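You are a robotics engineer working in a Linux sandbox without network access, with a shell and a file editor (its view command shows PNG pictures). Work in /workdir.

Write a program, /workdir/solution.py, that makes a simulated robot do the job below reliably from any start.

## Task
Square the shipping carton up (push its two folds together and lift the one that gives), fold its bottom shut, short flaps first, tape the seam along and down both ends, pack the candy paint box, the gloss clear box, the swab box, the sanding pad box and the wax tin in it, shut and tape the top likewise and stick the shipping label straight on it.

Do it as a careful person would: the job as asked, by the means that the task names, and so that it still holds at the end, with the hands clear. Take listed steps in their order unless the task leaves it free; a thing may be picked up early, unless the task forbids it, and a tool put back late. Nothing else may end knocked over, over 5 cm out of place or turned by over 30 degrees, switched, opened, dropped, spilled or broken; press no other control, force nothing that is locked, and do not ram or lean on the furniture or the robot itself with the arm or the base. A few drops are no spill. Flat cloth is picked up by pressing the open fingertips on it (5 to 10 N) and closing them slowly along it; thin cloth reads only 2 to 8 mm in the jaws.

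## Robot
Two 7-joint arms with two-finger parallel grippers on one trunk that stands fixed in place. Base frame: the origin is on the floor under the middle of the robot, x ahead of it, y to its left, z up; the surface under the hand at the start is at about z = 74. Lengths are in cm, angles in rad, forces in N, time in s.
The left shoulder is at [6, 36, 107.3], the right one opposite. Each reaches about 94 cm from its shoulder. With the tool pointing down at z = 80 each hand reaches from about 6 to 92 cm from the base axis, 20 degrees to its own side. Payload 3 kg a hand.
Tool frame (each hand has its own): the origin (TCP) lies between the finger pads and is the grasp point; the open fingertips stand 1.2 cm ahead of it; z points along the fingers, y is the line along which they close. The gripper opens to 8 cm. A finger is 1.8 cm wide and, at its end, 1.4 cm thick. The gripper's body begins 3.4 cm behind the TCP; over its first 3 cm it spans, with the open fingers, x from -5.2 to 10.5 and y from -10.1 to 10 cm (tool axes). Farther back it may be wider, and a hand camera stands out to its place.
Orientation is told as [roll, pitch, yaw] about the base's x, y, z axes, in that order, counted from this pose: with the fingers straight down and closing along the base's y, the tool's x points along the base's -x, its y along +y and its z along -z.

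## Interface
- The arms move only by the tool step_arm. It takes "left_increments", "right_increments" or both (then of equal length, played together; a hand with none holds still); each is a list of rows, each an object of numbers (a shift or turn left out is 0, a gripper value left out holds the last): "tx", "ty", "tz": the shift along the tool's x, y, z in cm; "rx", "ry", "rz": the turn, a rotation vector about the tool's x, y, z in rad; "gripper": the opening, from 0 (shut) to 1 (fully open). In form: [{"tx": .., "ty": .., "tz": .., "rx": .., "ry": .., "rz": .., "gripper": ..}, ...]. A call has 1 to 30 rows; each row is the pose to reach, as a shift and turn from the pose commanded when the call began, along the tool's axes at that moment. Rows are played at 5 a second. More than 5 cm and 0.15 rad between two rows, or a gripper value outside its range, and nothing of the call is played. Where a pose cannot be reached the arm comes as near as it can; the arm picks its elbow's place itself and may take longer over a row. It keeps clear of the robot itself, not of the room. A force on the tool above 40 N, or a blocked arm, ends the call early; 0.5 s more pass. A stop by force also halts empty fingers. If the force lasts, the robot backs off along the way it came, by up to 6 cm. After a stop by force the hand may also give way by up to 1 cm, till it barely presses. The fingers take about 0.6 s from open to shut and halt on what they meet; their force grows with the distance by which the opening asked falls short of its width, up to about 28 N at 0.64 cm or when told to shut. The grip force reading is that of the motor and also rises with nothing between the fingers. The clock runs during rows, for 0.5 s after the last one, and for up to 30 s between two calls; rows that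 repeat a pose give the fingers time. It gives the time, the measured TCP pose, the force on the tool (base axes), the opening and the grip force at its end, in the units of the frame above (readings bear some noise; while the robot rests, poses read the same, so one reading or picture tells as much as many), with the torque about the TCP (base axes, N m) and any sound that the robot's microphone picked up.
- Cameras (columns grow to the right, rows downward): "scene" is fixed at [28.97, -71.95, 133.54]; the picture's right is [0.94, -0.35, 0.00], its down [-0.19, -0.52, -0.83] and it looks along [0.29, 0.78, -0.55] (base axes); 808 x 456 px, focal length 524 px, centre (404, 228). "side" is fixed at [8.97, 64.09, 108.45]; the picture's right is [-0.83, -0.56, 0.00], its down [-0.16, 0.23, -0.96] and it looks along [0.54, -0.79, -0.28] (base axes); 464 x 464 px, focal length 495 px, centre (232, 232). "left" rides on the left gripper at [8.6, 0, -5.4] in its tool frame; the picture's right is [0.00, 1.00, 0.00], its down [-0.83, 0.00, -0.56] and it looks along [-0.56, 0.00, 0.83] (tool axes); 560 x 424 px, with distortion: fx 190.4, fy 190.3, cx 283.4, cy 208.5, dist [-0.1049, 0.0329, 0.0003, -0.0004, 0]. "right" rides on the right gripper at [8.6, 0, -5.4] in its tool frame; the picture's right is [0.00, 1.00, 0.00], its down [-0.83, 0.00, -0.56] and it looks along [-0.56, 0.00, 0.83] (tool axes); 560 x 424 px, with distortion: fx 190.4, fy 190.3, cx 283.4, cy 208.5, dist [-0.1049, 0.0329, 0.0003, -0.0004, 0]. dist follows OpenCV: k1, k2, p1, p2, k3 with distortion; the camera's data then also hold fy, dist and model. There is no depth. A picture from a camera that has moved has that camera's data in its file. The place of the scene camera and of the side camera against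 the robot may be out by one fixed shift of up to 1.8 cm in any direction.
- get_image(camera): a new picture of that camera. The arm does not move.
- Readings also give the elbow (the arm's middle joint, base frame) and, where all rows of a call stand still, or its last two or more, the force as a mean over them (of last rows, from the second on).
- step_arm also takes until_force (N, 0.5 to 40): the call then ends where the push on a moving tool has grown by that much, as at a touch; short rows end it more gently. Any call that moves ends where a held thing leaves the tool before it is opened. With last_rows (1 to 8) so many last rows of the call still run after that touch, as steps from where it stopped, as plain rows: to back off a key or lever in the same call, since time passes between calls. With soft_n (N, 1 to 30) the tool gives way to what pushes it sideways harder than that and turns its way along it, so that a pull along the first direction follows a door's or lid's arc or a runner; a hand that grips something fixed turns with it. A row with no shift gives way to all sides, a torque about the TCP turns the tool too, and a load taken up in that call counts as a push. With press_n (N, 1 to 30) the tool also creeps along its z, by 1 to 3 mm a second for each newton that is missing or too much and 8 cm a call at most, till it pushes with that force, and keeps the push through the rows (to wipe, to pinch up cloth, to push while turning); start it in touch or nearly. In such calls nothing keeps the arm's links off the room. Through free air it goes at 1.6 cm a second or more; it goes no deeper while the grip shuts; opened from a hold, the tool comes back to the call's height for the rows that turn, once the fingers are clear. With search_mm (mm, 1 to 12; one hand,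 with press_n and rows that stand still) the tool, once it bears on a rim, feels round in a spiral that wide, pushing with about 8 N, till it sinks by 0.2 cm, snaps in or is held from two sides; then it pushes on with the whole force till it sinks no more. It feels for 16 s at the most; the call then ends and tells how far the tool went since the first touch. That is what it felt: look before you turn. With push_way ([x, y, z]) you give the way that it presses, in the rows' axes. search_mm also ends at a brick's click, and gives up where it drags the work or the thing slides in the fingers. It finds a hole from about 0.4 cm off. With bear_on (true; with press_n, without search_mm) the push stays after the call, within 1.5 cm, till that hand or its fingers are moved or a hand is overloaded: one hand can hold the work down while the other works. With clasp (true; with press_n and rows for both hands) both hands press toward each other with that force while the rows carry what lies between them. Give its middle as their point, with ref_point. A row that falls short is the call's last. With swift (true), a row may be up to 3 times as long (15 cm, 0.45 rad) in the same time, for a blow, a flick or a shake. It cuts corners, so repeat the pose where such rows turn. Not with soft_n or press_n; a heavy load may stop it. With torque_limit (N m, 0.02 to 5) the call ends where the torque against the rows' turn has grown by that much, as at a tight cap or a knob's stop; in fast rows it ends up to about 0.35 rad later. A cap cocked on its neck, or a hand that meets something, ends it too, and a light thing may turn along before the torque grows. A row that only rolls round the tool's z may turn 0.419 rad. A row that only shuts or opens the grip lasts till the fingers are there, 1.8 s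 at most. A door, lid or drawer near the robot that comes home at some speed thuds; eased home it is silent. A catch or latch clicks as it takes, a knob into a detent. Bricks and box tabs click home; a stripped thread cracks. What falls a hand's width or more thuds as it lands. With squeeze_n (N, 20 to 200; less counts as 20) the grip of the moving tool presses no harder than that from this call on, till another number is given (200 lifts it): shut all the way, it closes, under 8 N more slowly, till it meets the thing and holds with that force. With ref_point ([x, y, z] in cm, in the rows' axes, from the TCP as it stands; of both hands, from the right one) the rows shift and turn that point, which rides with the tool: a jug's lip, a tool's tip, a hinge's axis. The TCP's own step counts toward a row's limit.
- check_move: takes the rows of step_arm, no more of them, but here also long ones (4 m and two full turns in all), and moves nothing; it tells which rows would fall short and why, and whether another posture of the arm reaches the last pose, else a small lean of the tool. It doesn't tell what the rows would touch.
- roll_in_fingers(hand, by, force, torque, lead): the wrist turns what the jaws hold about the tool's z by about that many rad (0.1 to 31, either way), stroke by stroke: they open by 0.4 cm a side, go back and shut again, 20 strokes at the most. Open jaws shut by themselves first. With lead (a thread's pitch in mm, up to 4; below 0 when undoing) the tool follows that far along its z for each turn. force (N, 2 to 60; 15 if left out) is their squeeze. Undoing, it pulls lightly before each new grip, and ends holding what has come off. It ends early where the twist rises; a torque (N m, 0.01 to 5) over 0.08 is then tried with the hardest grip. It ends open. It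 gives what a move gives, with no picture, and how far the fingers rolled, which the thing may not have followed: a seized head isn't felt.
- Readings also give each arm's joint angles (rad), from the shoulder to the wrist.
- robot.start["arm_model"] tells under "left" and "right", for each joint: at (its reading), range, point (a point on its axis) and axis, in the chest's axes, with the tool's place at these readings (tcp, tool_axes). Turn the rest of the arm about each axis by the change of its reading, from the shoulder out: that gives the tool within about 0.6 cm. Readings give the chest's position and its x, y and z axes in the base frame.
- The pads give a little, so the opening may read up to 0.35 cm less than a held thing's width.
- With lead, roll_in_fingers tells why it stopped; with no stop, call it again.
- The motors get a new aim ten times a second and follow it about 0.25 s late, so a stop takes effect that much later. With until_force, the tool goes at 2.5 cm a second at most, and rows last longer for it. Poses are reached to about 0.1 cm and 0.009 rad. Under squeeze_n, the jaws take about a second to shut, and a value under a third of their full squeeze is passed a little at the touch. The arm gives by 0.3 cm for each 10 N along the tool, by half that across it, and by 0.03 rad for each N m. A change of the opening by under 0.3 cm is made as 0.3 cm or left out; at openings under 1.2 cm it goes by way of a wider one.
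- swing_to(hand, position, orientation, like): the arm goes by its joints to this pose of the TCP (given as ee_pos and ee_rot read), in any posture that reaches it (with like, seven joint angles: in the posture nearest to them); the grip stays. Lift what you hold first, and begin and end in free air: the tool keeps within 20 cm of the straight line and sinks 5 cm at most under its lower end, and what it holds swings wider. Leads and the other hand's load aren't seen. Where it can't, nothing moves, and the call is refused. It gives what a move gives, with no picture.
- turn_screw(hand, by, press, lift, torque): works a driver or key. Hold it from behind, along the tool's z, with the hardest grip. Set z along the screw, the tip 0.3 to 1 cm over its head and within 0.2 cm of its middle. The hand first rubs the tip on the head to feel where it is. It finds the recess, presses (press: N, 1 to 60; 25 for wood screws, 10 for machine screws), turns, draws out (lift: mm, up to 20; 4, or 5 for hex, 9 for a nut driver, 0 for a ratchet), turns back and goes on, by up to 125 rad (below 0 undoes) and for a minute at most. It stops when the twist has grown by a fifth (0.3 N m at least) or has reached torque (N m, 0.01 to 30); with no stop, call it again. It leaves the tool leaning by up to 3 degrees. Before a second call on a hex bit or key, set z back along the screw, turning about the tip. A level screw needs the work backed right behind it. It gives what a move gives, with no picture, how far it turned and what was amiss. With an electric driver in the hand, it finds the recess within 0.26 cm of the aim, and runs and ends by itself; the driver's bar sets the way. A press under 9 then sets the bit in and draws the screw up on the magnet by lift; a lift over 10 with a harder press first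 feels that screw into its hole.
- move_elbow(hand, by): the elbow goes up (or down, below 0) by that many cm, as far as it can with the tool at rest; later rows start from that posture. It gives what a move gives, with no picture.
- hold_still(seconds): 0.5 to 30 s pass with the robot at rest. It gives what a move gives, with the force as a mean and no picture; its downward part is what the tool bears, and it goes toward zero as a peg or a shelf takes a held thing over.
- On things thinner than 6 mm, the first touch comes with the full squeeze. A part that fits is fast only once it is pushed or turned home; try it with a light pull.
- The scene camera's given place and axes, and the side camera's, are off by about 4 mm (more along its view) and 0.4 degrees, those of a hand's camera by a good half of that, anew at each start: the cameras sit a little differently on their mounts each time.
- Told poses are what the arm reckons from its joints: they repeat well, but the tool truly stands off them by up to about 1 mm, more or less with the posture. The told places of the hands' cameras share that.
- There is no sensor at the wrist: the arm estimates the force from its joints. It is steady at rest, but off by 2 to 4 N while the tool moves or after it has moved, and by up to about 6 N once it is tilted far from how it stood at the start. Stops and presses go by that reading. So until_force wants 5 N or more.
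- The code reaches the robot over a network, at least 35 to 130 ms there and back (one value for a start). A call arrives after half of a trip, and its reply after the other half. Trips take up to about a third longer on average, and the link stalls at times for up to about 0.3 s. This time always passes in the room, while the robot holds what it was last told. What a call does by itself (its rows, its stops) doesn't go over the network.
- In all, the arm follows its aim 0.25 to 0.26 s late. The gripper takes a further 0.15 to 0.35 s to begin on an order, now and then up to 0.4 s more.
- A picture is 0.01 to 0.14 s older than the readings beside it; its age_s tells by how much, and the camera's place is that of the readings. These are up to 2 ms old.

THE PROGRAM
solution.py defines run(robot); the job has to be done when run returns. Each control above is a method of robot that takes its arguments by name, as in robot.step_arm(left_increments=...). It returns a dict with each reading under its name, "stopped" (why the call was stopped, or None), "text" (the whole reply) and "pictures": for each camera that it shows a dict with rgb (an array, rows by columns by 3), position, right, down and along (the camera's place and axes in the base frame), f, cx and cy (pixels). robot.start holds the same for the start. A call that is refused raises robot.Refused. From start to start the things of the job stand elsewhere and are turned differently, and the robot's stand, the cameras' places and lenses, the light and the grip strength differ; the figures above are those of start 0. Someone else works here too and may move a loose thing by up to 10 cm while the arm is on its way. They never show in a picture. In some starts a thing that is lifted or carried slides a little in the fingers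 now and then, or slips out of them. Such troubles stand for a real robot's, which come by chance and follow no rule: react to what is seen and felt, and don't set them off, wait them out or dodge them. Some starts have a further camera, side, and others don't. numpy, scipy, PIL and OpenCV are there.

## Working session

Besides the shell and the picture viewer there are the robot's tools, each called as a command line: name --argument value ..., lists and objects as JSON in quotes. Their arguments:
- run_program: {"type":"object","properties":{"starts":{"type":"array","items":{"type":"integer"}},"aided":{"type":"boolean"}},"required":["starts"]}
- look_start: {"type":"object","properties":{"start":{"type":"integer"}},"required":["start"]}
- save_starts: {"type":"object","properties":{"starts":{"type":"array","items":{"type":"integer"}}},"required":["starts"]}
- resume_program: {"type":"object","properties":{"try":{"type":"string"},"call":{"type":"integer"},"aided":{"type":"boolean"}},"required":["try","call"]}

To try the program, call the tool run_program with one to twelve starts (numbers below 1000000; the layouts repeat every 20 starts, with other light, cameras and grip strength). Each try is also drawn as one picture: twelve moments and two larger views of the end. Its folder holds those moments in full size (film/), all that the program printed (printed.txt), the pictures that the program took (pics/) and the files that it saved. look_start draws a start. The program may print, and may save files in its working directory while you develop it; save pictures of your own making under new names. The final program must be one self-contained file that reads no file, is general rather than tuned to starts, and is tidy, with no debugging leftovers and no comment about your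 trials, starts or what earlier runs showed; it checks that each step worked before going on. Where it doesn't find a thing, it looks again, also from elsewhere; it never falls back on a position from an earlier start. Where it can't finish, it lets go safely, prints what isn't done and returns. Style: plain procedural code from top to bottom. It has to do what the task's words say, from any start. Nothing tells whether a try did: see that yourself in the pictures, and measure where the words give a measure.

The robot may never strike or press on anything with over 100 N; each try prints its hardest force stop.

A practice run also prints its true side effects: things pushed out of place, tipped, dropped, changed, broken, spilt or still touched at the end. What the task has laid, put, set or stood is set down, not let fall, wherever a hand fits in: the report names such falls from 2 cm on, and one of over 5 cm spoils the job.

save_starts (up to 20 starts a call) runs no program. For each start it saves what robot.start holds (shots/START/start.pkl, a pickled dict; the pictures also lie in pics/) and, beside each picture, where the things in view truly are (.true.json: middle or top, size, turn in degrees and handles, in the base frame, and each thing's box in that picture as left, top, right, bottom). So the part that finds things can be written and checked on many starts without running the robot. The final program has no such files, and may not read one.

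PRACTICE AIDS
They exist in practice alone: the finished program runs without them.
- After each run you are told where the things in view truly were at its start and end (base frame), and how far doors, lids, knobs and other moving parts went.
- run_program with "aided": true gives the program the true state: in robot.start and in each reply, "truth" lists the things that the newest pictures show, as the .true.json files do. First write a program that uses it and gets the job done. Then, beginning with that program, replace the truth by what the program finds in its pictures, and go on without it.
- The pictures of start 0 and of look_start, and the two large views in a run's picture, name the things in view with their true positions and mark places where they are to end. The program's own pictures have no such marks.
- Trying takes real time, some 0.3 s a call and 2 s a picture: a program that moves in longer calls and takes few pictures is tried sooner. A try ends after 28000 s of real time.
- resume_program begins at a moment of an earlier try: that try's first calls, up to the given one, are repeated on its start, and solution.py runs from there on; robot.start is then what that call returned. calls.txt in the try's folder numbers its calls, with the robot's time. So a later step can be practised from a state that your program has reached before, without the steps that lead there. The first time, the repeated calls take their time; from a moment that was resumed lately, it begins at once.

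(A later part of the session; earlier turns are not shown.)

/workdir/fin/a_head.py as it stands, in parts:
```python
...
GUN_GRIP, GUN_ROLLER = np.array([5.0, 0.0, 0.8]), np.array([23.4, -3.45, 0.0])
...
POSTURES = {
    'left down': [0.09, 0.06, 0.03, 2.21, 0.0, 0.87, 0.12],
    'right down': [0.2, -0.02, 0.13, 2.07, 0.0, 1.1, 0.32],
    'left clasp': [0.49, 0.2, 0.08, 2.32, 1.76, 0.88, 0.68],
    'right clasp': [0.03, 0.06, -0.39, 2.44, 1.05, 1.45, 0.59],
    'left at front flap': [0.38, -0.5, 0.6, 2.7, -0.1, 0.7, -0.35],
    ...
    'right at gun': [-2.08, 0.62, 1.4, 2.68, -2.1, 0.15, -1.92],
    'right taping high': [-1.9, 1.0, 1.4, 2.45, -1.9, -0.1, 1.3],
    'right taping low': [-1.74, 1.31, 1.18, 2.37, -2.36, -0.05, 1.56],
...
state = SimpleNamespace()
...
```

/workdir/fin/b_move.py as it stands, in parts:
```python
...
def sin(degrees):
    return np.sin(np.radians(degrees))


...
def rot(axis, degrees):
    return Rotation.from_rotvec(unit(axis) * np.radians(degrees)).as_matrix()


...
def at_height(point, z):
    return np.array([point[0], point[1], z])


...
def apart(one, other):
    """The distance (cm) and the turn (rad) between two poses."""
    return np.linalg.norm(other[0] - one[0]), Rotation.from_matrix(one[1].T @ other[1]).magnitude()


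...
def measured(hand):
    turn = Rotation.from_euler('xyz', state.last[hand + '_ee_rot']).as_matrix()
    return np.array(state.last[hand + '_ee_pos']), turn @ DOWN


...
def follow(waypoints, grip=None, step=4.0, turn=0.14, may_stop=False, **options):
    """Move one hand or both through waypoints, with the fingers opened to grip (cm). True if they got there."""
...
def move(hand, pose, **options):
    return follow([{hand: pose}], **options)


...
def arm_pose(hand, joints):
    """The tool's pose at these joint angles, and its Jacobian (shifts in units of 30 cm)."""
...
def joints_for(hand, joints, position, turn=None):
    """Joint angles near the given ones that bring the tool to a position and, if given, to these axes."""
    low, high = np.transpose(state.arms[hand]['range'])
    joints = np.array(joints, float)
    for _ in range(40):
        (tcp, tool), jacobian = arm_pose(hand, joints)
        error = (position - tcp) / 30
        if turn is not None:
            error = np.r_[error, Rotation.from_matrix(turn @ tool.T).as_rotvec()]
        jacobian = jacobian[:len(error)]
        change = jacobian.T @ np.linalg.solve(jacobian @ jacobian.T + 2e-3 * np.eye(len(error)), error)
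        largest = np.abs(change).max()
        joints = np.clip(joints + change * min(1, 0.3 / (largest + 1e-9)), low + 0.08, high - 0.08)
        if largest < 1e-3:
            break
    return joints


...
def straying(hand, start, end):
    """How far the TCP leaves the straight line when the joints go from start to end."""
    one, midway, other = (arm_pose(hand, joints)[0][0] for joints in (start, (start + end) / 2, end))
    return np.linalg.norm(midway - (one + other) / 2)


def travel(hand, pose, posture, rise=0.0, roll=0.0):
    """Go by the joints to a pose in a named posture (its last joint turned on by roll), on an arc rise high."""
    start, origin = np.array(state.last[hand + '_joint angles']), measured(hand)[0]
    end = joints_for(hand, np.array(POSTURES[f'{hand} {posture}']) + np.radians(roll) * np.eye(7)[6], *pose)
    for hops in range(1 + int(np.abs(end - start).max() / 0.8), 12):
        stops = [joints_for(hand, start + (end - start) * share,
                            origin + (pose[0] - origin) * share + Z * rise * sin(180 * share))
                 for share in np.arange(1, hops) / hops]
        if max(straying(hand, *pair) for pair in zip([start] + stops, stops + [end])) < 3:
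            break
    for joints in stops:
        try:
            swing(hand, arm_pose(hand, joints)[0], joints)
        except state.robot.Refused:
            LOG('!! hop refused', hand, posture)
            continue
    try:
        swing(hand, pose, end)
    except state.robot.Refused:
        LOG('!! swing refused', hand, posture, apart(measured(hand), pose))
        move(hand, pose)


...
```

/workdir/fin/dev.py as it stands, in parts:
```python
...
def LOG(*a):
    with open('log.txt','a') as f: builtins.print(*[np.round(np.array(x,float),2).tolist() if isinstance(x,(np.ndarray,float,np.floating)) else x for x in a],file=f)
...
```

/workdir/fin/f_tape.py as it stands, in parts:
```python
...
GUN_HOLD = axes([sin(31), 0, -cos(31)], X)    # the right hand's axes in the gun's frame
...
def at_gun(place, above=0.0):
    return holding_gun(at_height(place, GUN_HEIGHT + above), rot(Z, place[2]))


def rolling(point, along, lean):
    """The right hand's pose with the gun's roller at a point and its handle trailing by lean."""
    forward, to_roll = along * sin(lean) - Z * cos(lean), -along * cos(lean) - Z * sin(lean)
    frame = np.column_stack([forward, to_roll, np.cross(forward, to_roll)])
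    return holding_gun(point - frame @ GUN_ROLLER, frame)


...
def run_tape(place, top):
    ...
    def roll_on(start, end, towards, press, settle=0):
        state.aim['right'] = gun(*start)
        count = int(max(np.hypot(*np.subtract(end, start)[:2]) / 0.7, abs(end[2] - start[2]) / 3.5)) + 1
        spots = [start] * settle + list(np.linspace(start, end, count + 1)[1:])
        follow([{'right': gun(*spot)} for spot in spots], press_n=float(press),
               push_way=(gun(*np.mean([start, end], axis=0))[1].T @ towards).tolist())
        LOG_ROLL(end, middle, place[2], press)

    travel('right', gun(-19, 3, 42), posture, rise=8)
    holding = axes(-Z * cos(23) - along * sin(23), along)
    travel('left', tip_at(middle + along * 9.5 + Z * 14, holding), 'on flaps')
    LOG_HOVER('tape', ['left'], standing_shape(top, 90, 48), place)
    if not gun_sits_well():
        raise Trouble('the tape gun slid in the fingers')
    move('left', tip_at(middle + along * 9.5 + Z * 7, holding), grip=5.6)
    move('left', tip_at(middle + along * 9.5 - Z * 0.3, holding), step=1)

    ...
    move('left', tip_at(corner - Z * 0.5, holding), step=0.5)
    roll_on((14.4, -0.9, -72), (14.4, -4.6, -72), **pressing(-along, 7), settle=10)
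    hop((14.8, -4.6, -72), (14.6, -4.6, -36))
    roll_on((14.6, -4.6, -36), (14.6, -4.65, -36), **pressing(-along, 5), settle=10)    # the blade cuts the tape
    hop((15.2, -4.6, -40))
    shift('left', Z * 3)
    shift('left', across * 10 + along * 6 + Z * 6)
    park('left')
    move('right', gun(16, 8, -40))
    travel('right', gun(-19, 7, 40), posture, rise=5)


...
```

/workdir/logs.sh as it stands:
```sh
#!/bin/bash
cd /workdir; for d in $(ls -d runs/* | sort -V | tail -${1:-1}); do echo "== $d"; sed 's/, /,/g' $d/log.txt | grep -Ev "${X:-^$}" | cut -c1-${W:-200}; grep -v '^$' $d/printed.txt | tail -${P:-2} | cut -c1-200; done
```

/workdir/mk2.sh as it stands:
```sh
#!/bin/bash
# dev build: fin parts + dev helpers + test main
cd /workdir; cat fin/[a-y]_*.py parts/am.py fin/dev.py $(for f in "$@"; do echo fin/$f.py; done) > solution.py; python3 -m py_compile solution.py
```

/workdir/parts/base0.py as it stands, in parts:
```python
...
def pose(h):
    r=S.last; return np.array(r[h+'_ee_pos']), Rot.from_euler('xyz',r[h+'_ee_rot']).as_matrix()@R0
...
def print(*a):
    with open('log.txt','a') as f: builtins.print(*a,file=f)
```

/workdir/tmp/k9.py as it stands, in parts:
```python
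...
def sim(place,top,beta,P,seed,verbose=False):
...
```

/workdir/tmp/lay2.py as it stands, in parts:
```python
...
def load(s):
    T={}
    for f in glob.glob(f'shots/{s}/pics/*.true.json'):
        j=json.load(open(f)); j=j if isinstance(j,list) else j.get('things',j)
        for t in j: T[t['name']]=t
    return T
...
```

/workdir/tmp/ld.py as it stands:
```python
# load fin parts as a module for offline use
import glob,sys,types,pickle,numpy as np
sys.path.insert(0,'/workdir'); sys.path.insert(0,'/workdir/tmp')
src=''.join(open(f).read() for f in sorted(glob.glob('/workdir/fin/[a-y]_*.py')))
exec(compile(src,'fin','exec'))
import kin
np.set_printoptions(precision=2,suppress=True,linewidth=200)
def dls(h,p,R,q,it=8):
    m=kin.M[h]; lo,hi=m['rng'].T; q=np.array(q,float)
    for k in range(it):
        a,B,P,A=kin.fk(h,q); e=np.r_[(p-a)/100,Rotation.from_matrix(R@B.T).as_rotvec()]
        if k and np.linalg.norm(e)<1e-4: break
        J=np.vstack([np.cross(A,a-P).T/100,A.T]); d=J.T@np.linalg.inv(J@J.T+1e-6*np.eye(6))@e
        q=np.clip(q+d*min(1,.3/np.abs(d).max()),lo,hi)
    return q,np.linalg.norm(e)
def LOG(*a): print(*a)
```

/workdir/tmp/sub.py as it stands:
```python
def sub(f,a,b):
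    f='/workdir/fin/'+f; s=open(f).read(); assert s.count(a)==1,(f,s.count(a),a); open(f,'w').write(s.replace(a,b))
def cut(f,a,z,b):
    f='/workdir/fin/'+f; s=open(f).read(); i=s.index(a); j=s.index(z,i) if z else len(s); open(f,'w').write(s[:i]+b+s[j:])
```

```bash
cd /workdir; cat > tmp/k12.py <<'E'
__name__='x'
exec(open('/workdir/tmp/k9.py').read())
H,L=[-1.89,1.2,1.35,2.5,-1.95,0.0,1.25],POSTURES['right taping low']
PL=((51,-10,10),(51,-12.5,10),(51,-7.5,10),(48.5,-10,10),(53.5,-10,10),(51,-10,5),(51,-10,15),(50,-12,14))
body=[(-15.5,-3.6,45),(-13.2,-3.6,45),(-13.2,-.4,45),(-14.6,0,45),(-13.4,1.8,30),(-11.4,1.9,17),(-11.4,1,17),(-3,.7,8),(11.3,1,-45),(11.5,2.6,-45),(14.1,1.6,-60),(14,-.9,-72),(13.5,-4.6,-72),(14,-4.6,-36),(15.2,-4.6,-40),(16,6,-40)]
for top,seed in ((92.9,H),(84.5,L)):
  for entry in ((-19,-2,40),(-18,-3,42),(-19,0,30)):
    print(top,entry,' '.join('%5.2f/q%d@%-2d'%sim(p,top,31,[entry]+body[:2],seed) for p in PL))
  for ex in ([],[(-19,5,10)],[(-19,5,0)],[(-19,5,20)],[(-19,5,-15)]):
    print(top,ex,' '.join('%5.2f/q%d@%-2d'%sim(p,top,31,[(-18,-3,42)]+body+ex,seed) for p in PL))
sim(PL[0],92.9,31,[(-18,-3,42)]+body+[(-19,5,10)],H,True)
sim(PL[0],84.5,31,[(-18,-3,42)]+body+[(-19,5,10)],L,True)
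E
python3 tmp/k12.py
```

```text
92.9 (-19, -2, 40)  0.32/q2@2   0.15/q6@2   0.26/q2@2   0.33/q2@2   0.31/q2@2   0.24/q2@2   0.10/q6@1   0.09/q6@1 
92.9 (-18, -3, 42)  0.33/q2@2   0.22/q6@1   0.26/q2@2   0.34/q2@2   0.33/q2@2   0.24/q2@2   0.11/q6@1   0.09/q6@1 
92.9 (-19, 0, 30)  0.34/q2@2   0.14/q6@2   0.27/q2@2   0.35/q2@2   0.34/q2@2   0.25/q2@2   0.16/q6@1   0.10/q6@1 
92.9 []  0.33/q2@2   0.22/q6@1   0.26/q2@2   0.30/q4@8   0.33/q2@2   0.24/q2@2   0.11/q6@1   0.09/q6@1 
92.9 [(-19, 5, 10)]  0.31/q2@17  0.22/q6@1   0.24/q2@17  0.30/q4@8   0.31/q2@17  0.20/q2@17  0.11/q6@1   0.09/q6@1 
92.9 [(-19, 5, 0)]  0.33/q2@2   0.22/q6@1   0.26/q2@2   0.30/q4@8   0.33/q2@2   0.24/q2@2   0.11/q6@1   0.09/q6@1 
92.9 [(-19, 5, 20)]  0.25/q2@17  0.22/q6@1   0.17/q2@17  0.27/q2@17  0.24/q2@17  0.12/q2@17  0.11/q6@1   0.09/q6@1 
92.9 [(-19, 5, -15)]  0.33/q2@2   0.22/q6@1   0.26/q2@2   0.30/q4@8   0.33/q2@2   0.24/q2@2   0.11/q6@1   0.09/q6@1 
84.5 (-19, -2, 40)  0.25/q2@2   0.31/q2@2   0.19/q2@2   0.26/q2@2   0.24/q2@2   0.17/q2@2   0.34/q2@2   0.32/q6@1 
84.5 (-18, -3, 42)  0.25/q2@2   0.31/q2@2   0.19/q2@2   0.26/q2@2   0.24/q2@2   0.17/q2@2   0.35/q2@2   0.33/q6@1 
84.5 (-19, 0, 30)  0.25/q2@2   0.31/q2@2   0.19/q2@2   0.26/q2@2   0.24/q2@2   0.18/q2@2   0.35/q2@2   0.36/q6@1 
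84.5 []  0.25/q2@2   0.31/q2@2   0.19/q2@2   0.25/q4@8   0.24/q2@2   0.17/q2@2   0.35/q7@9   0.33/q4@9 
84.5 [(-19, 5, 10)]  0.25/q2@2   0.31/q2@2   0.19/q2@2   0.24/q4@17  0.24/q2@2   0.17/q2@2   0.35/q7@9   0.31/q4@17
84.5 [(-19, 5, 0)]  0.25/q2@2   0.30/q4@17  0.19/q2@2   0.23/q4@17  0.24/q2@2   0.17/q2@2   0.35/q7@9   0.31/q4@17
84.5 [(-19, 5, 20)]  0.25/q2@2   0.31/q2@2   0.19/q2@2   0.25/q4@8   0.24/q2@2   0.17/q2@2   0.35/q7@9   0.31/q4@17
84.5 [(-19, 5, -15)]  0.25/q2@2   0.29/q4@17  0.19/q2@2   0.23/q4@17  0.24/q2@2   0.17/q2@2   0.35/q4@17  0.29/q4@17
(-15.5, -3.6, 45) [-1.88  1.29  1.32  2.48 -1.97 -0.    1.23]
(-13.2, -3.6, 45) [-1.88  1.4   1.35  2.52 -2.07  0.11  1.3 ]
(-13.2, -0.4, 45) [-1.9   1.31  1.42  2.54 -1.96  0.08  1.29]
(-14.6, 0, 45) [-1.9   1.22  1.41  2.52 -1.86 -0.    1.23]
(-13.4, 1.8, 30) [-1.95  1.15  1.69  2.59 -1.92  0.21  1.33]
(-11.4, 1.9, 17) [-1.93  1.06  1.9   2.64 -1.96  0.4   1.41]
(-11.4, 1, 17) [-1.92  1.07  1.88  2.64 -2.01  0.4   1.43]
(-3, 0.7, 8) [-1.72  0.93  2.07  2.65 -2.    0.66  1.63]
(11.3, 1, -45) [-1.2  -0.24  2.25  2.05 -1.25  1.03  1.22]
(11.5, 2.6, -45) [-1.19 -0.22  2.25  2.04 -1.25  1.05  1.19]
(14.1, 1.6, -60) [-1.26 -0.54  2.34  1.82 -1.09  1.12  0.99]
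(14, -0.9, -72) [-1.3  -0.74  2.4   1.71 -1.06  1.18  0.89]
(13.5, -4.6, -72) [-1.32 -0.79  2.41  1.72 -1.05  1.15  0.95]
(14, -4.6, -36) [-1.21 -0.29  2.23  2.1  -1.25  0.88  1.42]
(15.2, -4.6, -40) [-1.23 -0.38  2.27  2.02 -1.18  0.91  1.34]
(16, 6, -40) [-1.18 -0.22  2.25  1.92 -1.16  1.06  1.15]
(-19, 5, 10) [-1.91  1.41  1.95  2.62 -1.79  0.74  0.95]
(-15.5, -3.6, 45) [-1.79  1.42  1.16  2.34 -2.43 -0.03  1.53]
(-13.2, -3.6, 45) [-1.8   1.48  1.18  2.39 -2.47  0.05  1.54]
(-13.2, -0.4, 45) [-1.81  1.4   1.24  2.42 -2.4   0.04  1.56]
(-14.6, 0, 45) [-1.81  1.36  1.24  2.4  -2.37 -0.01  1.56]
(-13.4, 1.8, 30) [-1.85  1.23  1.47  2.55 -2.37  0.22  1.58]
(-11.4, 1.9, 17) [-1.82  1.13  1.67  2.65 -2.35  0.44  1.62]
(-11.4, 1, 17) [-1.81  1.14  1.64  2.65 -2.39  0.45  1.63]
(-3, 0.7, 8) [-1.56  1.03  1.8   2.71 -2.32  0.78  1.77]
(11.3, 1, -45) [ 0.13  0.58  1.13  2.07 -1.78  1.56  1.41]
(11.5, 2.6, -45) [ 0.11  0.56  1.16  2.06 -1.75  1.56  1.38]
(14.1, 1.6, -60) [ 0.46  0.79  0.96  1.81 -1.85  1.8   1.18]
(14, -0.9, -72) [ 0.63  0.96  0.82  1.66 -1.93  1.9   1.05]
(13.5, -4.6, -72) [ 0.65  1.02  0.79  1.64 -1.95  1.9   1.09]
(14, -4.6, -36) [ 0.11  0.65  1.12  2.1  -1.85  1.5   1.59]
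(15.2, -4.6, -40) [ 0.22  0.72  1.07  2.01 -1.85  1.58  1.52]
(16, 6, -40) [ 0.11  0.56  1.22  1.97 -1.72  1.56  1.36]
(-19, 5, 10) [-1.94  1.24  1.74  2.65 -2.08  0.5   1.17]
```

```bash
cd /workdir; cat > tmp/e.py <<'E'
exec(open('/workdir/tmp/sub.py').read())
sub('fin/b_move.py','low + 0.08, high - 0.08)','low + margin, high - margin)')
sub('fin/b_move.py',"    joints = np.array(joints, float)\n","    joints, margin = np.array(joints, float), 0.25 if turn is None else 0.08\n")
sub('fin/b_move.py',"""        except state.robot.Refused:
            LOG('!! hop refused', hand, posture)""","""        except state.robot.Refused as e:
            LOG('!! hop refused', hand, posture, joints, str(e)[:150])""")
sub('fin/b_move.py',"""    except state.robot.Refused:
        LOG('!! swing refused', hand, posture, apart(measured(hand), pose))
""","""    except state.robot.Refused as e:
        LOG('!! swing refused', hand, posture, np.array(apart(measured(hand), pose)), end, str(e)[:150])
""")
sub('fin/a_head.py',"[-1.9, 1.0, 1.4, 2.45, -1.9, -0.1, 1.3]","[-1.89, 1.2, 1.35, 2.5, -1.95, 0.0, 1.25]")
sub('fin/f_tape.py',"travel('right', gun(-19, 3, 42), posture, rise=8)","travel('right', gun(-18, -3, 42), posture, rise=6)")
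sub('fin/f_tape.py',"""    move('right', gun(16, 8, -40))
    travel('right', gun(-19, 7, 40), posture, rise=5)
""","""    follow([{'right': gun(*spot)} for spot in np.linspace((16, 6, -40), (-19, 6, 0), 6)], step=3)
""")
E
python3 tmp/e.py; cat > tmp/k11.py <<'E'
__name__='x'
exec(open('/workdir/tmp/k9.py').read())
def hops(hand,start,pose,seed,rise):
    origin=arm_pose(hand,start)[0][0]
    end=joints_for(hand,seed,*pose)
    for hops in range(1 + int(np.abs(end - start).max() / 0.8), 12):
        stops = [joints_for(hand, start + (end - start) * share, origin + (pose[0] - origin) * share + Z * rise * sin(180 * share)) for share in np.arange(1, hops) / hops]
        if max(straying(hand, *pair) for pair in zip([start] + stops, stops + [end])) < 3: break
    for q in [start]+stops+[end]:
        p,R=arm_pose(hand,q)[0]; print(q,p,'roller',p+R@GUN_HOLD.T@(GUN_ROLLER-GUN_GRIP),'hub',p+R@GUN_HOLD.T@(np.array([12.6,2.56,0])-GUN_GRIP))
    print()
place=np.array([51,-10,10.])
for top,name in (92.9,'high'),(84.5,'low'):
  middle, (across, along, _) = at_height(place, top), rot(Z, place[2]).T
  gun=lambda way,height,lean: rolling(middle + along * way + Z * height, along, lean)
  q=joints_for('right',POSTURES['right at gun'],*at_gun(np.array([41.5,-49.8,3.9]),12))
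  hops('right',q,gun(-18,-3,42),POSTURES['right taping '+name],6)
  q=joints_for('right',[-1.91,1.3,1.85,2.62,-1.9,.65,1.05],*gun(-19,6,0))
  hops('right',q,at_gun(np.array([41.5,-49.8,3.9]),14),POSTURES['right at gun'],8)
E
python3 tmp/k11.py
```

```text
[-1.94  0.4   1.25  2.63 -1.87 -0.02 -2.13] [ 46.49 -49.46  89.7 ] roller [ 65.08 -51.65  88.9 ] hub [ 53.9  -46.39  88.9 ]
[-2.06  0.53  1.34  2.6  -1.9  -0.2  -1.45] [ 48.37 -48.07  95.54] roller [ 63.96 -58.11  92.83] hub [ 56.35 -49.    96.26]
[-2.09  0.67  1.39  2.56 -1.91 -0.25 -0.76] [ 50.26 -46.68 100.03] roller [ 60.95 -58.25  89.88] hub [ 57.18 -50.64  98.86]
[-2.03  0.82  1.4   2.53 -1.91 -0.23 -0.08] [ 52.15 -45.29 102.35] roller [ 57.47 -50.88  85.27] hub [ 57.13 -49.42  97.54]
[-1.95  0.96  1.36  2.49 -1.92 -0.19  0.6 ] [ 54.03 -43.9  102.48] roller [ 54.49 -38.9   84.43] hub [ 56.51 -45.13  94.91]
[-1.86  1.09  1.32  2.44 -1.93 -0.14  1.28] [ 55.92 -42.52 101.27] roller [ 54.13 -27.73  89.9 ] hub [ 56.16 -39.24  93.9 ]

[-1.92  1.23  2.08  2.62 -1.77  0.74  0.99] [ 54.11 -32.25 117.3 ] roller [ 54.3  -28.71  98.9 ] hub [ 55.34 -34.63 109.7 ]
[-2.16  1.14  2.03  2.67 -1.77  0.41  0.22] [ 52.2  -36.55 116.56] roller [ 56.43 -42.6   99.33] hub [ 56.17 -41.56 111.65]
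[-2.3   0.95  1.83  2.68 -1.79 -0.05 -0.56] [ 50.3  -40.85 112.5 ] roller [ 61.14 -51.3  101.34] hub [ 56.89 -45.34 111.3 ]
[-2.19  0.52  1.48  2.61 -1.83 -0.49 -1.33] [ 48.39 -45.16 103.76] roller [ 64.58 -54.2  101.05] hub [ 56.17 -46.32 105.52]
[-1.75  0.14  1.06  2.62 -1.77 -0.25 -2.1 ] [ 46.49 -49.46  91.7 ] roller [ 65.08 -51.65  90.9 ] hub [ 53.9  -46.39  90.9 ]

[-1.94  0.4   1.25  2.63 -1.87 -0.02 -2.13] [ 46.49 -49.46  89.7 ] roller [ 65.08 -51.65  88.9 ] hub [ 53.9  -46.39  88.9 ]
[-2.01  0.57  1.3   2.58 -1.98 -0.14 -1.4 ] [ 48.37 -48.07  93.86] roller [ 63.99 -58.04  91.04] hub [ 56.37 -48.91  94.42]
[-2.    0.75  1.32  2.52 -2.08 -0.16 -0.66] [ 50.26 -46.68  96.67] roller [ 60.77 -58.42  86.53] hub [ 57.2  -50.57  95.39]
[-1.94  0.95  1.29  2.47 -2.18 -0.14  0.07] [ 52.15 -45.29  97.31] roller [ 56.99 -51.3   80.23] hub [ 57.04 -49.47  92.45]
[-1.86  1.14  1.24  2.4  -2.29 -0.1   0.8 ] [ 54.03 -43.9   95.76] roller [ 54.04 -39.2   77.62] hub [ 56.38 -45.22  88.16]
[-1.79  1.33  1.18  2.33 -2.4  -0.07  1.53] [ 55.92 -42.52  92.87] roller [ 54.13 -27.73  81.5 ] hub [ 56.16 -39.24  85.5 ]

[-1.89  1.25  1.87  2.69 -2.08  0.7   1.14] [ 54.11 -32.25 108.9 ] roller [ 54.3  -28.71  90.5 ] hub [ 55.34 -34.63 101.3 ]
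[-2.08  1.12  1.89  2.69 -2.02  0.43  0.49] [ 52.59 -35.69 110.16] roller [ 55.42 -40.72  92.34] hub [ 55.95 -40.55 104.68]
[-2.22  0.98  1.81  2.67 -1.96  0.1  -0.15] [ 51.06 -39.13 109.63] roller [ 58.89 -48.79  95.61] hub [ 56.78 -44.09 106.84]
[-2.23  0.73  1.63  2.62 -1.91 -0.27 -0.8 ] [ 49.54 -42.58 106.19] roller [ 62.71 -53.19  98.14] hub [ 56.92 -45.81 106.18]
[-2.07  0.36  1.35  2.57 -1.87 -0.5  -1.45] [ 48.02 -46.03  99.83] roller [ 64.99 -53.79  98.13] hub [ 55.95 -45.96 101.26]
[-1.75  0.14  1.06  2.62 -1.77 -0.25 -2.1 ] [ 46.49 -49.46  91.7 ] roller [ 65.08 -51.65  90.9 ] hub [ 53.9  -46.39  90.9 ]
Traceback (most recent call last):
  File "/workdir/tmp/e.py", line 2, in <module>
    sub('fin/b_move.py','low + 0.08, high - 0.08)','low + margin, high - margin)')
    ~~~^^^^^^^^^^^^^^^^^^^^^^^^^^^^^^^^^^^^^^^^^^^^^^^^^^^^^^^^^^^^^^^^^^^^^^^^^^^
  File "<string>", line 2, in sub
FileNotFoundError: [Errno 2] No such file or directory: '/workdir/fin/fin/b_move.py'
```

```bash
cd /workdir; sed -i "s#'fin/#'#g; s/gun(-18, -3, 42), posture, rise=6/gun(-18, TOP_INVERTED - top - 3, 42), posture, rise=7/" tmp/e.py; python3 tmp/e.py; sed -i 's/gun(-18,-3,42),POSTURES\(.*\),6)/gun(-18,92.9-top-3,42),POSTURES\1,7)/' tmp/k11.py; python3 tmp/k11.py | cut -c1-110; cat > tmp/k13.py <<'E'
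__name__='x'
exec(open('/workdir/tmp/k12.py').read().split('for top,seed')[0])
for seed in (L,H,[-1.85,1.0,1.3,2.45,-2.1,-.1,1.45]):
  print(' '.join('%5.2f/q%d@%-2d'%sim(p,84.5,31,[(-18,5.4,42)]+body+[(-19,6,0)],seed) for p in PL))
E
python3 tmp/k13.py
```

```text
[-1.94  0.4   1.25  2.63 -1.87 -0.02 -2.13] [ 46.49 -49.46  89.7 ] roller [ 65.08 -51.65  88.9 ] hub [ 53.9  -
[-2.08  0.53  1.35  2.6  -1.88 -0.22 -1.46] [ 48.37 -48.07  96.13] roller [ 64.05 -58.02  93.6 ] hub [ 56.34 -
[-2.11  0.68  1.41  2.57 -1.88 -0.26 -0.8 ] [ 50.26 -46.68 100.98] roller [ 61.27 -58.14  91.05] hub [ 57.23 -
[-2.06  0.83  1.42  2.54 -1.87 -0.24 -0.13] [ 52.15 -45.29 103.3 ] roller [ 57.92 -50.81  86.34] hub [ 57.26 -
[-1.97  0.98  1.38  2.51 -1.87 -0.18  0.53] [ 54.03 -43.9  103.07] roller [ 54.77 -38.86  85.04] hub [ 56.63 -
[-1.87  1.11  1.32  2.46 -1.86 -0.13  1.2 ] [ 55.92 -42.52 101.27] roller [ 54.13 -27.73  89.9 ] hub [ 56.16 -

[-1.92  1.23  2.08  2.62 -1.77  0.74  0.99] [ 54.11 -32.25 117.3 ] roller [ 54.3  -28.71  98.9 ] hub [ 55.34 -
[-2.12  1.16  2.05  2.67 -1.76  0.48  0.37] [ 52.59 -35.69 116.88] roller [ 55.68 -40.21  98.96] hub [ 55.95 -
[-2.26  1.05  1.92  2.68 -1.78  0.14 -0.25] [ 51.06 -39.13 114.67] roller [ 59.23 -48.44 100.6 ] hub [ 56.74 -
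[-2.3   0.81  1.71  2.66 -1.81 -0.25 -0.87] [ 49.54 -42.58 109.55] roller [ 62.83 -53.2  101.71] hub [ 56.79 -
[-2.25  0.56  1.53  2.63 -1.87 -0.33 -1.48] [ 48.02 -46.03 101.51] roller [ 64.53 -54.84 100.65] hub [ 55.84 -
[-1.75  0.14  1.06  2.62 -1.77 -0.25 -2.1 ] [ 46.49 -49.46  91.7 ] roller [ 65.08 -51.65  90.9 ] hub [ 53.9  -

[-1.94  0.4   1.25  2.63 -1.87 -0.02 -2.13] [ 46.49 -49.46  89.7 ] roller [ 65.08 -51.65  88.9 ] hub [ 53.9  -
[-2.07  0.52  1.35  2.58 -1.95 -0.22 -1.38] [ 48.37 -48.07  96.13] roller [ 64.04 -58.03  93.53] hub [ 56.34 -
[-2.09  0.66  1.41  2.53 -2.02 -0.28 -0.63] [ 50.26 -46.68 100.98] roller [ 61.2  -58.06  90.88] hub [ 57.24 -
[-2.03  0.81  1.42  2.47 -2.08 -0.26  0.12] [ 52.15 -45.29 103.3 ] roller [ 57.7  -50.71  86.24] hub [ 57.22 -
[-1.93  0.95  1.39  2.42 -2.15 -0.22  0.87] [ 54.03 -43.9  103.07] roller [ 54.54 -38.83  85.04] hub [ 56.56 -
[-1.83  1.07  1.33  2.37 -2.22 -0.17  1.61] [ 55.92 -42.52 101.27] roller [ 54.13 -27.73  89.9 ] hub [ 56.16 -

[-1.89  1.25  1.87  2.69 -2.08  0.7   1.14] [ 54.11 -32.25 108.9 ] roller [ 54.3  -28.71  90.5 ] hub [ 55.34 -
[-2.08  1.12  1.89  2.69 -2.02  0.43  0.49] [ 52.59 -35.69 110.16] roller [ 55.42 -40.72  92.34] hub [ 55.95 -
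[-2.22  0.98  1.81  2.67 -1.96  0.1  -0.15] [ 51.06 -39.13 109.63] roller [ 58.89 -48.79  95.61] hub [ 56.78 -
[-2.23  0.73  1.63  2.62 -1.91 -0.27 -0.8 ] [ 49.54 -42.58 106.19] roller [ 62.71 -53.19  98.14] hub [ 56.92 -
[-2.19  0.5   1.49  2.61 -1.92 -0.33 -1.45] [ 48.01 -46.03  99.83] roller [ 64.67 -54.53  98.64] hub [ 55.92 -
[-1.75  0.14  1.06  2.62 -1.77 -0.25 -2.1 ] [ 46.49 -49.46  91.7 ] roller [ 65.08 -51.65  90.9 ] hub [ 53.9  -

 0.24/q2@2   0.30/q2@2   0.19/q2@2   0.24/q4@17  0.24/q2@2   0.18/q2@2   0.27/q6@1   0.24/q6@1 
 0.12/q2@2   0.15/q2@2   0.08/q2@2   0.14/q2@2   0.12/q2@2   0.07/q2@2   0.14/q6@1   0.12/q6@1 
 0.20/q2@2   0.26/q2@2   0.14/q2@2   0.21/q2@2   0.19/q2@2   0.13/q2@2   0.24/q6@1   0.19/q6@1 
```

```bash
cd /workdir; ./mk2.sh && echo ok
```

```text
ok
```

run_program --starts '[3]' --aided true

```text
start 3: the program ran to its end; ended at 951 s after 548 calls; force stops 0; side effects: none; picture: runs/059_start3/film.png
truly, at the start (base frame, cm): shipping carton middle [46.2, -11.1, 74.2], turned -90.0 degrees; candy paint box middle [38.7, 23.3, 76.7], turned 7.0 degrees; shipping carton inside top [41.8, -11.1, 82.8], turned -90.0 degrees; gloss clear box middle [54.6, 25.3, 76.7], turned 7.0 degrees; swab box middle [38.5, 13.2, 75.9], turned 7.0 degrees; sanding pad box middle [49.7, 14.6, 76.3], turned 7.0 degrees; wax tin middle [60.0, 15.9, 76.1], turned -83.0 degrees; shipping label middle [67.9, -29.1, 81.5], turned -97.0 degrees; shipping carton back wall middle [46.4, -28.1, 75.2], turned to 178.0 degrees (shut 90.0, open 0.0); goods board middle [48.3, 19.0, 74.4], turned -83.0 degrees; shipping carton back top flap middle [55.7, -28.0, 75.2], turned to 0.0 degrees (shut 90.0, open 0.0); shipping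 carton left wall middle [46.2, -7.6, 74.9], turned to 2.0 degrees (shut 90.0, open 0.0); shipping carton front top flap middle [55.6, -11.0, 74.2], turned to 0.0 degrees (shut 90.0, open 0.0); shipping carton left top flap middle [55.2, -7.5, 74.9], turned to 0.0 degrees (shut 90.0, open 0.0); shipping carton right wall middle [46.4, -31.6, 74.5], turned to 2.0 degrees (shut 90.0, open 0.0); shipping carton back bottom flap middle [37.0, -28.1, 75.2], turned to 0.0 degrees (shut 90.0, open 0.0)
truly, at the end (base frame, cm): shipping carton middle [42.5, -11.4, 87.6], turned -80.0 degrees; candy paint box middle [38.7, 23.3, 76.7], turned 7.0 degrees; shipping carton inside top [51.0, -9.8, 92.1], turned -80.0 degrees; gloss clear box middle [54.6, 25.3, 76.7], turned 7.0 degrees; swab box middle [38.5, 13.2, 75.9], turned 7.0 degrees; sanding pad box middle [49.7, 14.6, 76.3], turned 7.0 degrees; wax tin middle [60.0, 15.9, 76.1], turned -83.0 degrees; shipping label middle [67.9, -29.1, 81.5], turned -97.0 degrees; shipping carton left bottom flap middle [49.6, -2.2, 92.3], turned to 89.7 degrees (shut 90.0, open 0.0); shipping carton right bottom flap middle [52.5, -17.6, 92.3], turned to 89.7 degrees (shut 90.0, open 0.0); shipping carton front bottom flap middle [46.7, -10.6, 92.7], turned to 89.9 degrees (shut 90.0, open 0.0); shipping carton back bottom flap middle [55.3, -9.2, 92.7], turned to 89.7 degrees (shut 90.0, open 0.0); shipping carton left wall middle [48.8, 2.1, 87.6], turned to 89.5 degrees (shut 90.0, open 0.0); shipping carton right wall middle [53.3, -21.9, 87.6], turned to 89.5 degrees (shut 90.0, open 0.0); shipping carton back wall middle [59.6, -8.4, 87.6], turned to 90.5 degrees (shut 90.0, open 0.0); shipping carton left top flap middle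 [48.9, 2.0, 78.7], turned to 1.4 degrees (shut 90.0, open 0.0)
truly, parts that move: shipping carton back wall turns from 90 (shut) to 0 (open) degrees: 178 at the start, 45 to 178 on the way, 90.5 at the end; shipping carton back top flap turns from 90 (shut) to 0 (open) degrees: 0 at the start, 0 to 2.1 on the way, 1.3 at the end; shipping carton left wall turns from 90 (shut) to 0 (open) degrees: 2 at the start, 2 to 135 on the way, 89.5 at the end; shipping carton front top flap turns from 90 (shut) to 0 (open) degrees: 0 at the start, 0 to 0.7 on the way, 0.6 at the end; shipping carton left top flap turns from 90 (shut) to 0 (open) degrees: 0 at the start, 0 to 8.8 on the way, 1.4 at the end; shipping carton right wall turns from 90 (shut) to 0 (open) degrees: 2 at the start, 2 to 135 on the way, 89.5 at the end; shipping carton back bottom flap turns from 90 (shut) to 0 (open) degrees: 0 at the start, 0 to 90.2 on the way, 89.7 at the end; shipping carton front bottom flap turns from 90 (shut) to 0 (open) degrees: 0 at the start, 0 to 90.3 on the way, 89.9 at the end
Trouble while trying to tape the bottom: a move ended early: out of reach
Trouble while trying to tape the bottom: a move ended early: out of reach
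Trouble while trying to turn the carton over: the carton does not stand on its bottom
Trouble while trying to turn the carton over: the carton does not stand on its bottom
Trouble while trying to turn the carton over: the carton does not stand on its bottom
Trouble while trying to turn the carton over: the carton does not stand on its bottom
Not done: turn the carton over; pack the candy paint box; pack the gloss clear box; pack the swab box; pack the sanding pad box; pack the wax tin; fold the top shut; tape the top; stick the label on.
```

```bash
cd /workdir; X='zzzz' W=200 ./logs.sh 1 | tail -n +22 | head -120
```

```text
 v24 the carton all [51.3,-9.8,9.4] q .29 .32 .40 err [-0.1,0.1,-0.3] [89.3] bB=48 fB=48 lB=88 rB=88 rT=-0
## tape the bottom 261.5 call  
 v26 the carton all [51.3,-9.8,9.2] q .29 .32 .39 err [-0.1,0.1,-0.5] [89.3] bB=48 fB=48 lB=88 rB=88 rT=-0
 v27 the tape gun gun [41.7,-49.8,4.2] q .72 err [0.2,0.2,0.2]
 v28 the tape gun near [41.5,-49.8,3.9] q .80 err [0.0,0.2,-0.1]
hub [-0.41,0.34] 0.84 2.2 [-0.0,0.1,0.0]
hub [-0.34,0.31] 0.87 2.2 [-0.1,0.0,-0.0]
!! hop refused right taping high [-2.09,0.54,1.36,2.61,-1.86,-0.21,-1.49] it found no way there; nothing moved
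!! hop refused right taping high [-2.12,0.71,1.43,2.58,-1.88,-0.23,-0.81] it found no way there; nothing moved
!! hop refused right taping high [-2.07,0.88,1.44,2.55,-1.89,-0.18,-0.13] it found no way there; nothing moved
!! hop refused right taping high [-1.98,1.04,1.4,2.52,-1.91,-0.11,0.55] it found no way there; nothing moved
!! swing refused right taping high [16.68,2.69] [-1.89,1.19,1.35,2.48,-1.93,-0.04,1.23] it found no way there; nothing moved
!! None ['right hand out of reach,approached as far as the arm can: row 18 (row 18: joint 5,7 at its end (1 is at the shoulder); short by 0.2 cm and 0.07 rad)']
 v31 the tape gun gun [41.8,-49.7,4.1] q .73 err [0.2,0.2,0.1]
 v32 the tape gun near [41.7,-49.8,3.8] q .82 err [0.1,0.1,-0.2]
EXC follow:raise Trouble('a move ended early: ' + (stop or 'o < move:return follow([{hand: pose}],**options) < travel:move(hand,pose) < run_tape:travel('right',gun(-18,TOP_INVERTED - top - 3,4 Trouble
    352.9 left [48.01,36.01,105.97] [0.03,-0.37,-0.02,2.49,-0.01,1.02,0.0] w8.0 right [47.96,-44.01,106.04] [-0.04,-0.36,-0.14,2.48,-0.06,1.02,-0.14] w4.41 L[0.6,0.8,-1.7] R[-0.8,0.1,0.4] 
## tape the bottom 356.4 call  
 v34 the carton all [51.4,-9.8,9.2] q .29 .32 .40 err [-0.1,0.1,-0.5] [89.3] bB=48 fB=48 lB=88 lT=0 rB=88
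 v35 the tape gun gun [41.8,-49.7,4.0] q .72 err [0.2,0.2,0.0]
 v36 the tape gun near [41.8,-49.8,3.7] q .82 err [0.1,0.1,-0.3]
hub [-0.44,0.28] 0.87 2.2 [-0.1,0.0,0.0]
hub [-0.59,0.31] 0.74 2.2 [-0.2,0.2,0.0]
!! hop refused right taping high [-2.09,0.55,1.37,2.61,-1.86,-0.18,-1.48] it found no way there; nothing moved
!! hop refused right taping high [-2.12,0.72,1.44,2.58,-1.88,-0.21,-0.8] it found no way there; nothing moved
!! hop refused right taping high [-2.07,0.89,1.44,2.55,-1.89,-0.17,-0.13] it found no way there; nothing moved
!! hop refused right taping high [-1.98,1.05,1.4,2.52,-1.91,-0.1,0.55] it found no way there; nothing moved
!! swing refused right taping high [16.66,2.7] [-1.89,1.19,1.35,2.47,-1.93,-0.04,1.23] it found no way there; nothing moved
!! None ['right hand out of reach,approached as far as the arm can: row 18 (row 18: joint 5,7 at its end (1 is at the shoulder); short by 0.2 cm and 0.07 rad)']
 v39 the tape gun gun [41.8,-49.6,4.1] q .73 err [0.1,0.2,0.1]
 v40 the tape gun near [41.8,-49.7,4.0] q .81 err [0.1,0.1,0.0]
EXC follow:raise Trouble('a move ended early: ' + (stop or 'o < move:return follow([{hand: pose}],**options) < travel:move(hand,pose) < run_tape:travel('right',gun(-18,TOP_INVERTED - top - 3,4 Trouble
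    445.1 left [47.99,36.01,105.99] [0.02,-0.37,-0.02,2.49,-0.01,1.02,0.0] w8.0 right [48.01,-43.98,106.02] [-0.03,-0.35,-0.15,2.47,-0.06,1.02,-0.14] w4.41 L[-1.0,1.4,-0.8] R[-0.5,0.8,0.8] 
## tape the bottom 448.6 call  
 v42 the carton all [51.3,-9.8,9.2] q .30 .34 .41 err [-0.1,0.1,-0.5] [89.3] bB=48 fB=48 lB=88 rB=88 rT=-0
 v43 the tape gun gun [41.9,-49.6,4.1] q .73 err [0.2,0.2,0.1]
 v44 the tape gun near [41.8,-49.7,4.0] q .82 err [0.0,0.1,0.0]
hub [-0.38,0.34] 0.9 2.2 [-0.1,0.1,0.0]
hub [-0.31,0.31] 0.88 2.2 [-0.1,0.0,-0.0]
 v47 hover tape [0.0,-0.7,0.6] 0.61 [0.0,-0.7,0.6] 0.61
hub [-0.25,0.47] 0.97 2.2 [-0.1,0.1,-0.1]
 roll [0.0,-13.7,-0.9] 5.1 [-2.0,-4.0,-6.0]  [-0.0,0.1,-0.1] q2:0.36
 roll [-0.1,-2.8,1.3] 3.3 [-3.0,0.0,4.0]  [0.0,-0.0,0.0] q4:0.39
 roll [-0.1,0.7,1.3] 3.3 [-1.0,-0.0,5.0]  [0.0,-0.0,-0.1] q4:0.47
 roll [0.0,4.1,1.3] 3.3 [-2.0,1.0,0.0]  [-0.0,0.0,-0.1] q7:0.55
 roll [-0.1,7.7,1.2] 3.3 [-2.0,0.0,3.0]  [-0.0,0.0,-0.0] q7:0.67
 roll [-0.1,11.0,1.1] 3.3 [-2.0,0.0,4.0]  [0.0,0.0,-0.0] q3:0.80
 roll [-0.1,13.0,-4.7] 7.9 [-1.0,6.0,-2.0]  [-0.0,-0.1,-0.1] q3:0.59
 roll [0.1,13.4,-4.6] 6.4 [-2.0,2.0,-4.0]  [0.0,-0.0,-0.1] q7:0.71
 v49 the tape gun gun [42.0,-49.6,4.6] q .72 err [0.1,0.1,0.6]
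 v50 the tape gun near [42.0,-49.6,4.4] q .82 err [0.1,0.1,0.4]
 v52 the carton all [51.4,-9.8,9.3] q .30 .36 .40 err [-0.1,0.1,-0.4] [89.4] bB=90 fB=90 lB=90 rB=90 rT=-0
tape shows [0.14,0.16,0.19,0.2,0.2,0.21,0.21,0.37,0.15] [0.24,0.26,0.33,0.45,0.52,0.59,0.66,0.56,0.5]
## turn the carton over 633.8 call  snap
 v54 the carton inverted [51.3,-9.8,9.4] q .47 .34 .38 err [-0.1,0.1,-0.3] [89.4] bB=90 fB=90 lB=90 rB=90 rT=-0
clasp 11.85 10.12
down L[-0.8,10.2,-0.9] R[-2.4,-9.4,1.7]
clasp 11.85 9.7
down L[0.0,9.0,-0.7] R[-0.3,-8.7,4.4]
 v56 the carton 0 [50.9,-9.8,9.9] q .44 .29 .26 err [-0.1,0.2,-0.0] [89.4] bT=1 fT=0 lB=90 lT=0 rT=-0
bias [0.09,-0.04,0.13]
 v58 the carton inverted [50.9,-9.8,10.1] q .46 .33 .44 err [-0.1,0.2,0.2] [89.4] bT=1 fT=0 lB=90 lT=0 rT=-0
EXC turn_over:raise Trouble('the carton does not stand on its bo < attempt:step(*arguments) Trouble('the carton does not stand on its bottom')
    702.6 left [42.25,0.13,112.99] [0.42,-0.16,0.35,2.09,0.06,1.21,-0.12] w5.97 right [46.24,-22.46,113.03] [0.22,-0.42,0.09,2.35,0.04,1.21,-0.91] w6.0 L[-0.2,0.6,-1.8] R[-1.0,1.0,0.5] 
## turn the carton over 714.5 call  
 v60 the carton inverted [50.9,-9.8,10.0] q .46 .32 .44 err [-0.1,0.2,0.1] [89.4] bT=1 fT=0 lT=0 rB=90 rT=-0
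clasp 11.55 9.11
down L[2.9,6.5,0.8] R[-2.4,-7.9,0.5]
clasp 11.95 8.35
down L[-0.6,7.5,-1.2] R[1.3,-10.5,0.8]
 v62 the carton 0 [51.0,-10.0,9.6] q .36 .25 .24 err [-0.1,0.1,-0.0] [89.5] bB=90 fB=90 lB=90 rB=90 rT=1
bias [0.04,-0.01,0.31]
 v64 the carton inverted [51.0,-9.8,9.6] q .43 .32 .36 err [-0.1,0.2,-0.0] [89.5] bB=90 fB=90 lB=90 rB=90 rT=1
EXC turn_over:raise Trouble('the carton does not stand on its bo < attempt:step(*arguments) Trouble('the carton does not stand on its bottom')
    781.6 left [42.22,0.15,113.0] [0.41,-0.16,0.35,2.09,0.06,1.2,-0.12] w5.97 right [46.22,-22.5,112.99] [0.22,-0.42,0.09,2.35,0.04,1.21,-0.91] w6.0 L[-1.2,-1.0,-1.0] R[-1.2,-0.3,1.0] 
## turn the carton over 794.4 call  
 v66 the carton inverted [51.0,-9.8,9.5] q .44 .33 .36 err [-0.0,0.2,-0.1] [89.5] bB=90 fB=90 lB=90 rB=90 rT=1
clasp 11.95 8.57
down L[1.9,5.4,2.7] R[-1.0,-7.4,1.2]
clasp 11.95 8.1
down L[-1.1,7.7,2.2] R[-0.6,-9.2,2.2]
 v68 the carton 0 [50.9,-9.8,9.3] q .42 .29 .27 err [-0.1,0.2,-0.4] [89.4] bT=1 fT=1 lT=1 rB=90 rT=1
bias [0.06,-0.15,0.63]
 v70 the carton inverted [50.9,-9.8,9.6] q .44 .33 .42 err [-0.1,0.2,-0.0] [89.4] bT=1 fT=1 lT=1 rB=90 rT=1
EXC turn_over:raise Trouble('the carton does not stand on its bo < attempt:step(*arguments) Trouble('the carton does not stand on its bottom')
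    858.7 left [42.24,0.13,113.02] [0.4,-0.16,0.36,2.09,0.06,1.2,-0.12] w5.97 right [46.21,-22.48,112.97] [0.22,-0.42,0.09,2.35,0.04,1.21,-0.92] w6.0 L[-1.0,0.4,-0.6] R[-1.5,0.7,0.8] 
## turn the carton over 871.0 call  
 v72 the carton inverted [51.0,-9.8,9.6] q .44 .34 .42 err [-0.1,0.2,-0.0] [89.4] bT=1 fT=1 lT=1 rB=90 rT=1
clasp 11.65 8.27
down L[2.8,5.1,-1.7] R[-1.9,-6.2,1.0]
clasp 11.95 9.15
down L[0.3,7.3,1.8] R[0.5,-8.8,0.4]
 v74 the carton 0 [51.0,-9.8,10.4] q .35 .25 .24 err [-0.1,0.1,-0.3] [89.5] bB=90 fB=90 lB=90 rB=90 rT=1
bias [0.04,-0.16,-0.16]
 v76 the carton inverted [51.0,-9.8,10.2] q .43 .32 .35 err [-0.1,0.1,-0.4] [89.5] bB=90 fB=90 lB=90 rB=90 rT=1
EXC turn_over:raise Trouble('the carton does not stand on its bo < attempt:step(*arguments) Trouble('the carton does not stand on its bottom')
    938.6 left [42.21,0.08,113.03] [0.42,-0.16,0.34,2.08,0.05,1.21,-0.12] w5.97 right [46.18,-22.54,112.98] [0.22,-0.42,0.09,2.35,0.04,1.21,-0.92] w6.0 L[0.0,-0.6,-0.3] R[-2.7,0.3,-0.5] 
## end 950.5
Trouble while trying to turn the carton over: the carton does not stand on its bottom
Not done: turn the carton over; pack the candy paint box; pack the gloss clear box; pack the swab box; pack the sanding pad box; pack the wax tin; fold the top shut; tape the top; stick the label on.
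```

```bash
cd /workdir; awk '$2>255 && $2<310' runs/059_start3/calls.txt | tr '\n' ';' | sed 's/ s / /g'; echo; awk '$2>445 && $2<500' runs/059_start3/calls.txt | tr '\n' ';' | sed 's/ s / /g'; echo; awk '$2>625 && $2<645' runs/059_start3/calls.txt | tr '\n' ';' | sed 's/ s / /g'; ls runs/059_start3 | grep -v pkl; python3 - <<'E'
import pickle,glob
for f in sorted(glob.glob('/workdir/runs/059_start3/v0[234]*right.pkl')):
    d=pickle.load(open(f,'rb')); print(f[-28:],d['tool'][0].round(1),[k for k in d['pic'] if k not in('rgb',)] if '028' in f else '')
E
```

```text
114 255.5 step_arm;115 258.0 swing_to;116 258.1 get_image;117 260.0 swing_to;118 261.5 swing_to;119 261.6 get_image;120 266.6 get_image;121 266.7 get_image;122 272.7 swing_to;123 274.6 swing_to;124 275.9 swing_to;125 277.0 swing_to;126 278.1 swing_to;127 279.2 swing_to;128 280.2 swing_to;129 281.2 swing_to;130 282.3 swing_to;131 284.5 swing_to;132 287.6 swing_to;133 288.7 swing_to;134 289.9 swing_to;135 290.0 get_image;136 292.3 step_arm;137 292.4 get_image;138 296.5 step_arm;139 299.1 step_arm;140 299.1 get_image;141 302.3 step_arm;142 302.4 get_image;143 307.0 step_arm;144 308.8 step_arm;145 309.5 step_arm;
229 445.1 swing_to;230 446.1 step_arm;231 446.9 step_arm;232 447.8 step_arm;233 448.6 step_arm;234 449.9 swing_to;235 451.8 swing_to;236 451.9 get_image;237 453.9 swing_to;238 453.9 get_image;239 460.5 swing_to;240 461.6 swing_to;241 462.9 swing_to;242 464.0 swing_to;243 465.1 swing_to;244 466.2 swing_to;245 467.3 swing_to;246 468.2 swing_to;247 469.3 swing_to;248 471.5 swing_to;249 475.0 swing_to;250 476.1 swing_to;251 477.4 swing_to;252 477.4 get_image;253 479.6 step_arm;254 479.7 get_image;255 483.8 step_arm;256 486.1 step_arm;257 486.2 get_image;258 489.6 step_arm;259 489.7 get_image;260 492.3 swing_to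;261 494.1 swing_to;262 495.8 swing_to;263 497.6 swing_to;264 499.2 swing_to;
337 625.4 swing_to;338 627.3 swing_to;339 628.6 swing_to;340 631.9 step_arm;341 632.0 get_image;342 633.8 swing_to;343 633.9 get_image;344 638.8 get_image;345 638.9 get_image;346 644.7 swing_to;calls.txt
film
film.png
log.txt
pics
printed.txt
solution.py
rt3/v020_foldbotto_right.pkl [ 54.4 -29.6 108.1] 
rt3/v022_foldbotto_right.pkl [ 46.2 -22.5 113. ] 
rt3/v024_foldbotto_right.pkl [ 46.2 -22.6 113. ] 
rt3/v026_tapebotto_right.pkl [ 46.2 -22.6 113. ] 
rt3/v027_tapebotto_right.pkl [ 46.  -48.   93.7] 
rt3/v028_tapebotto_right.pkl [ 46.7 -49.4  85.7] ['position', 'right', 'down', 'along', 'f', 'cx', 'cy', 'fy', 'dist', 'model', 'age_s']
rt3/v029_tapebotto_right.pkl [ 46.5 -49.4  77.7] 
rt3/v030_tapebotto_right.pkl [ 46.5 -49.4  89.7] 
rt3/v031_tapebotto_right.pkl [ 46.  -48.   93.7] 
rt3/v032_tapebotto_right.pkl [ 46.8 -49.2  85.7] 
rt3/v034_tapebotto_right.pkl [ 46.2 -22.4 113. ] 
rt3/v035_tapebotto_right.pkl [ 46.  -48.   93.7] 
rt3/v036_tapebotto_right.pkl [ 46.8 -49.3  85.7] 
rt3/v037_tapebotto_right.pkl [ 46.8 -49.4  77.7] 
rt3/v038_tapebotto_right.pkl [ 46.7 -49.5  89.6] 
rt3/v039_tapebotto_right.pkl [ 46.  -48.   93.7] 
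rt3/v040_tapebotto_right.pkl [ 46.8 -49.2  85.7] 
rt3/v042_tapebotto_right.pkl [ 46.2 -22.5 113. ] 
rt3/v043_tapebotto_right.pkl [ 46.  -48.   93.7] 
rt3/v044_tapebotto_right.pkl [ 46.8 -49.2  85.7] 
rt3/v045_tapebotto_right.pkl [ 46.7 -49.4  77.7] 
rt3/v046_tapebotto_right.pkl [ 46.7 -49.3  89.7] 
rt3/v048_tapebotto_right.pkl [ 55.8 -41.9 101.3] 
rt3/v049_tapebotto_right.pkl [ 46.  -48.   93.7] 
```

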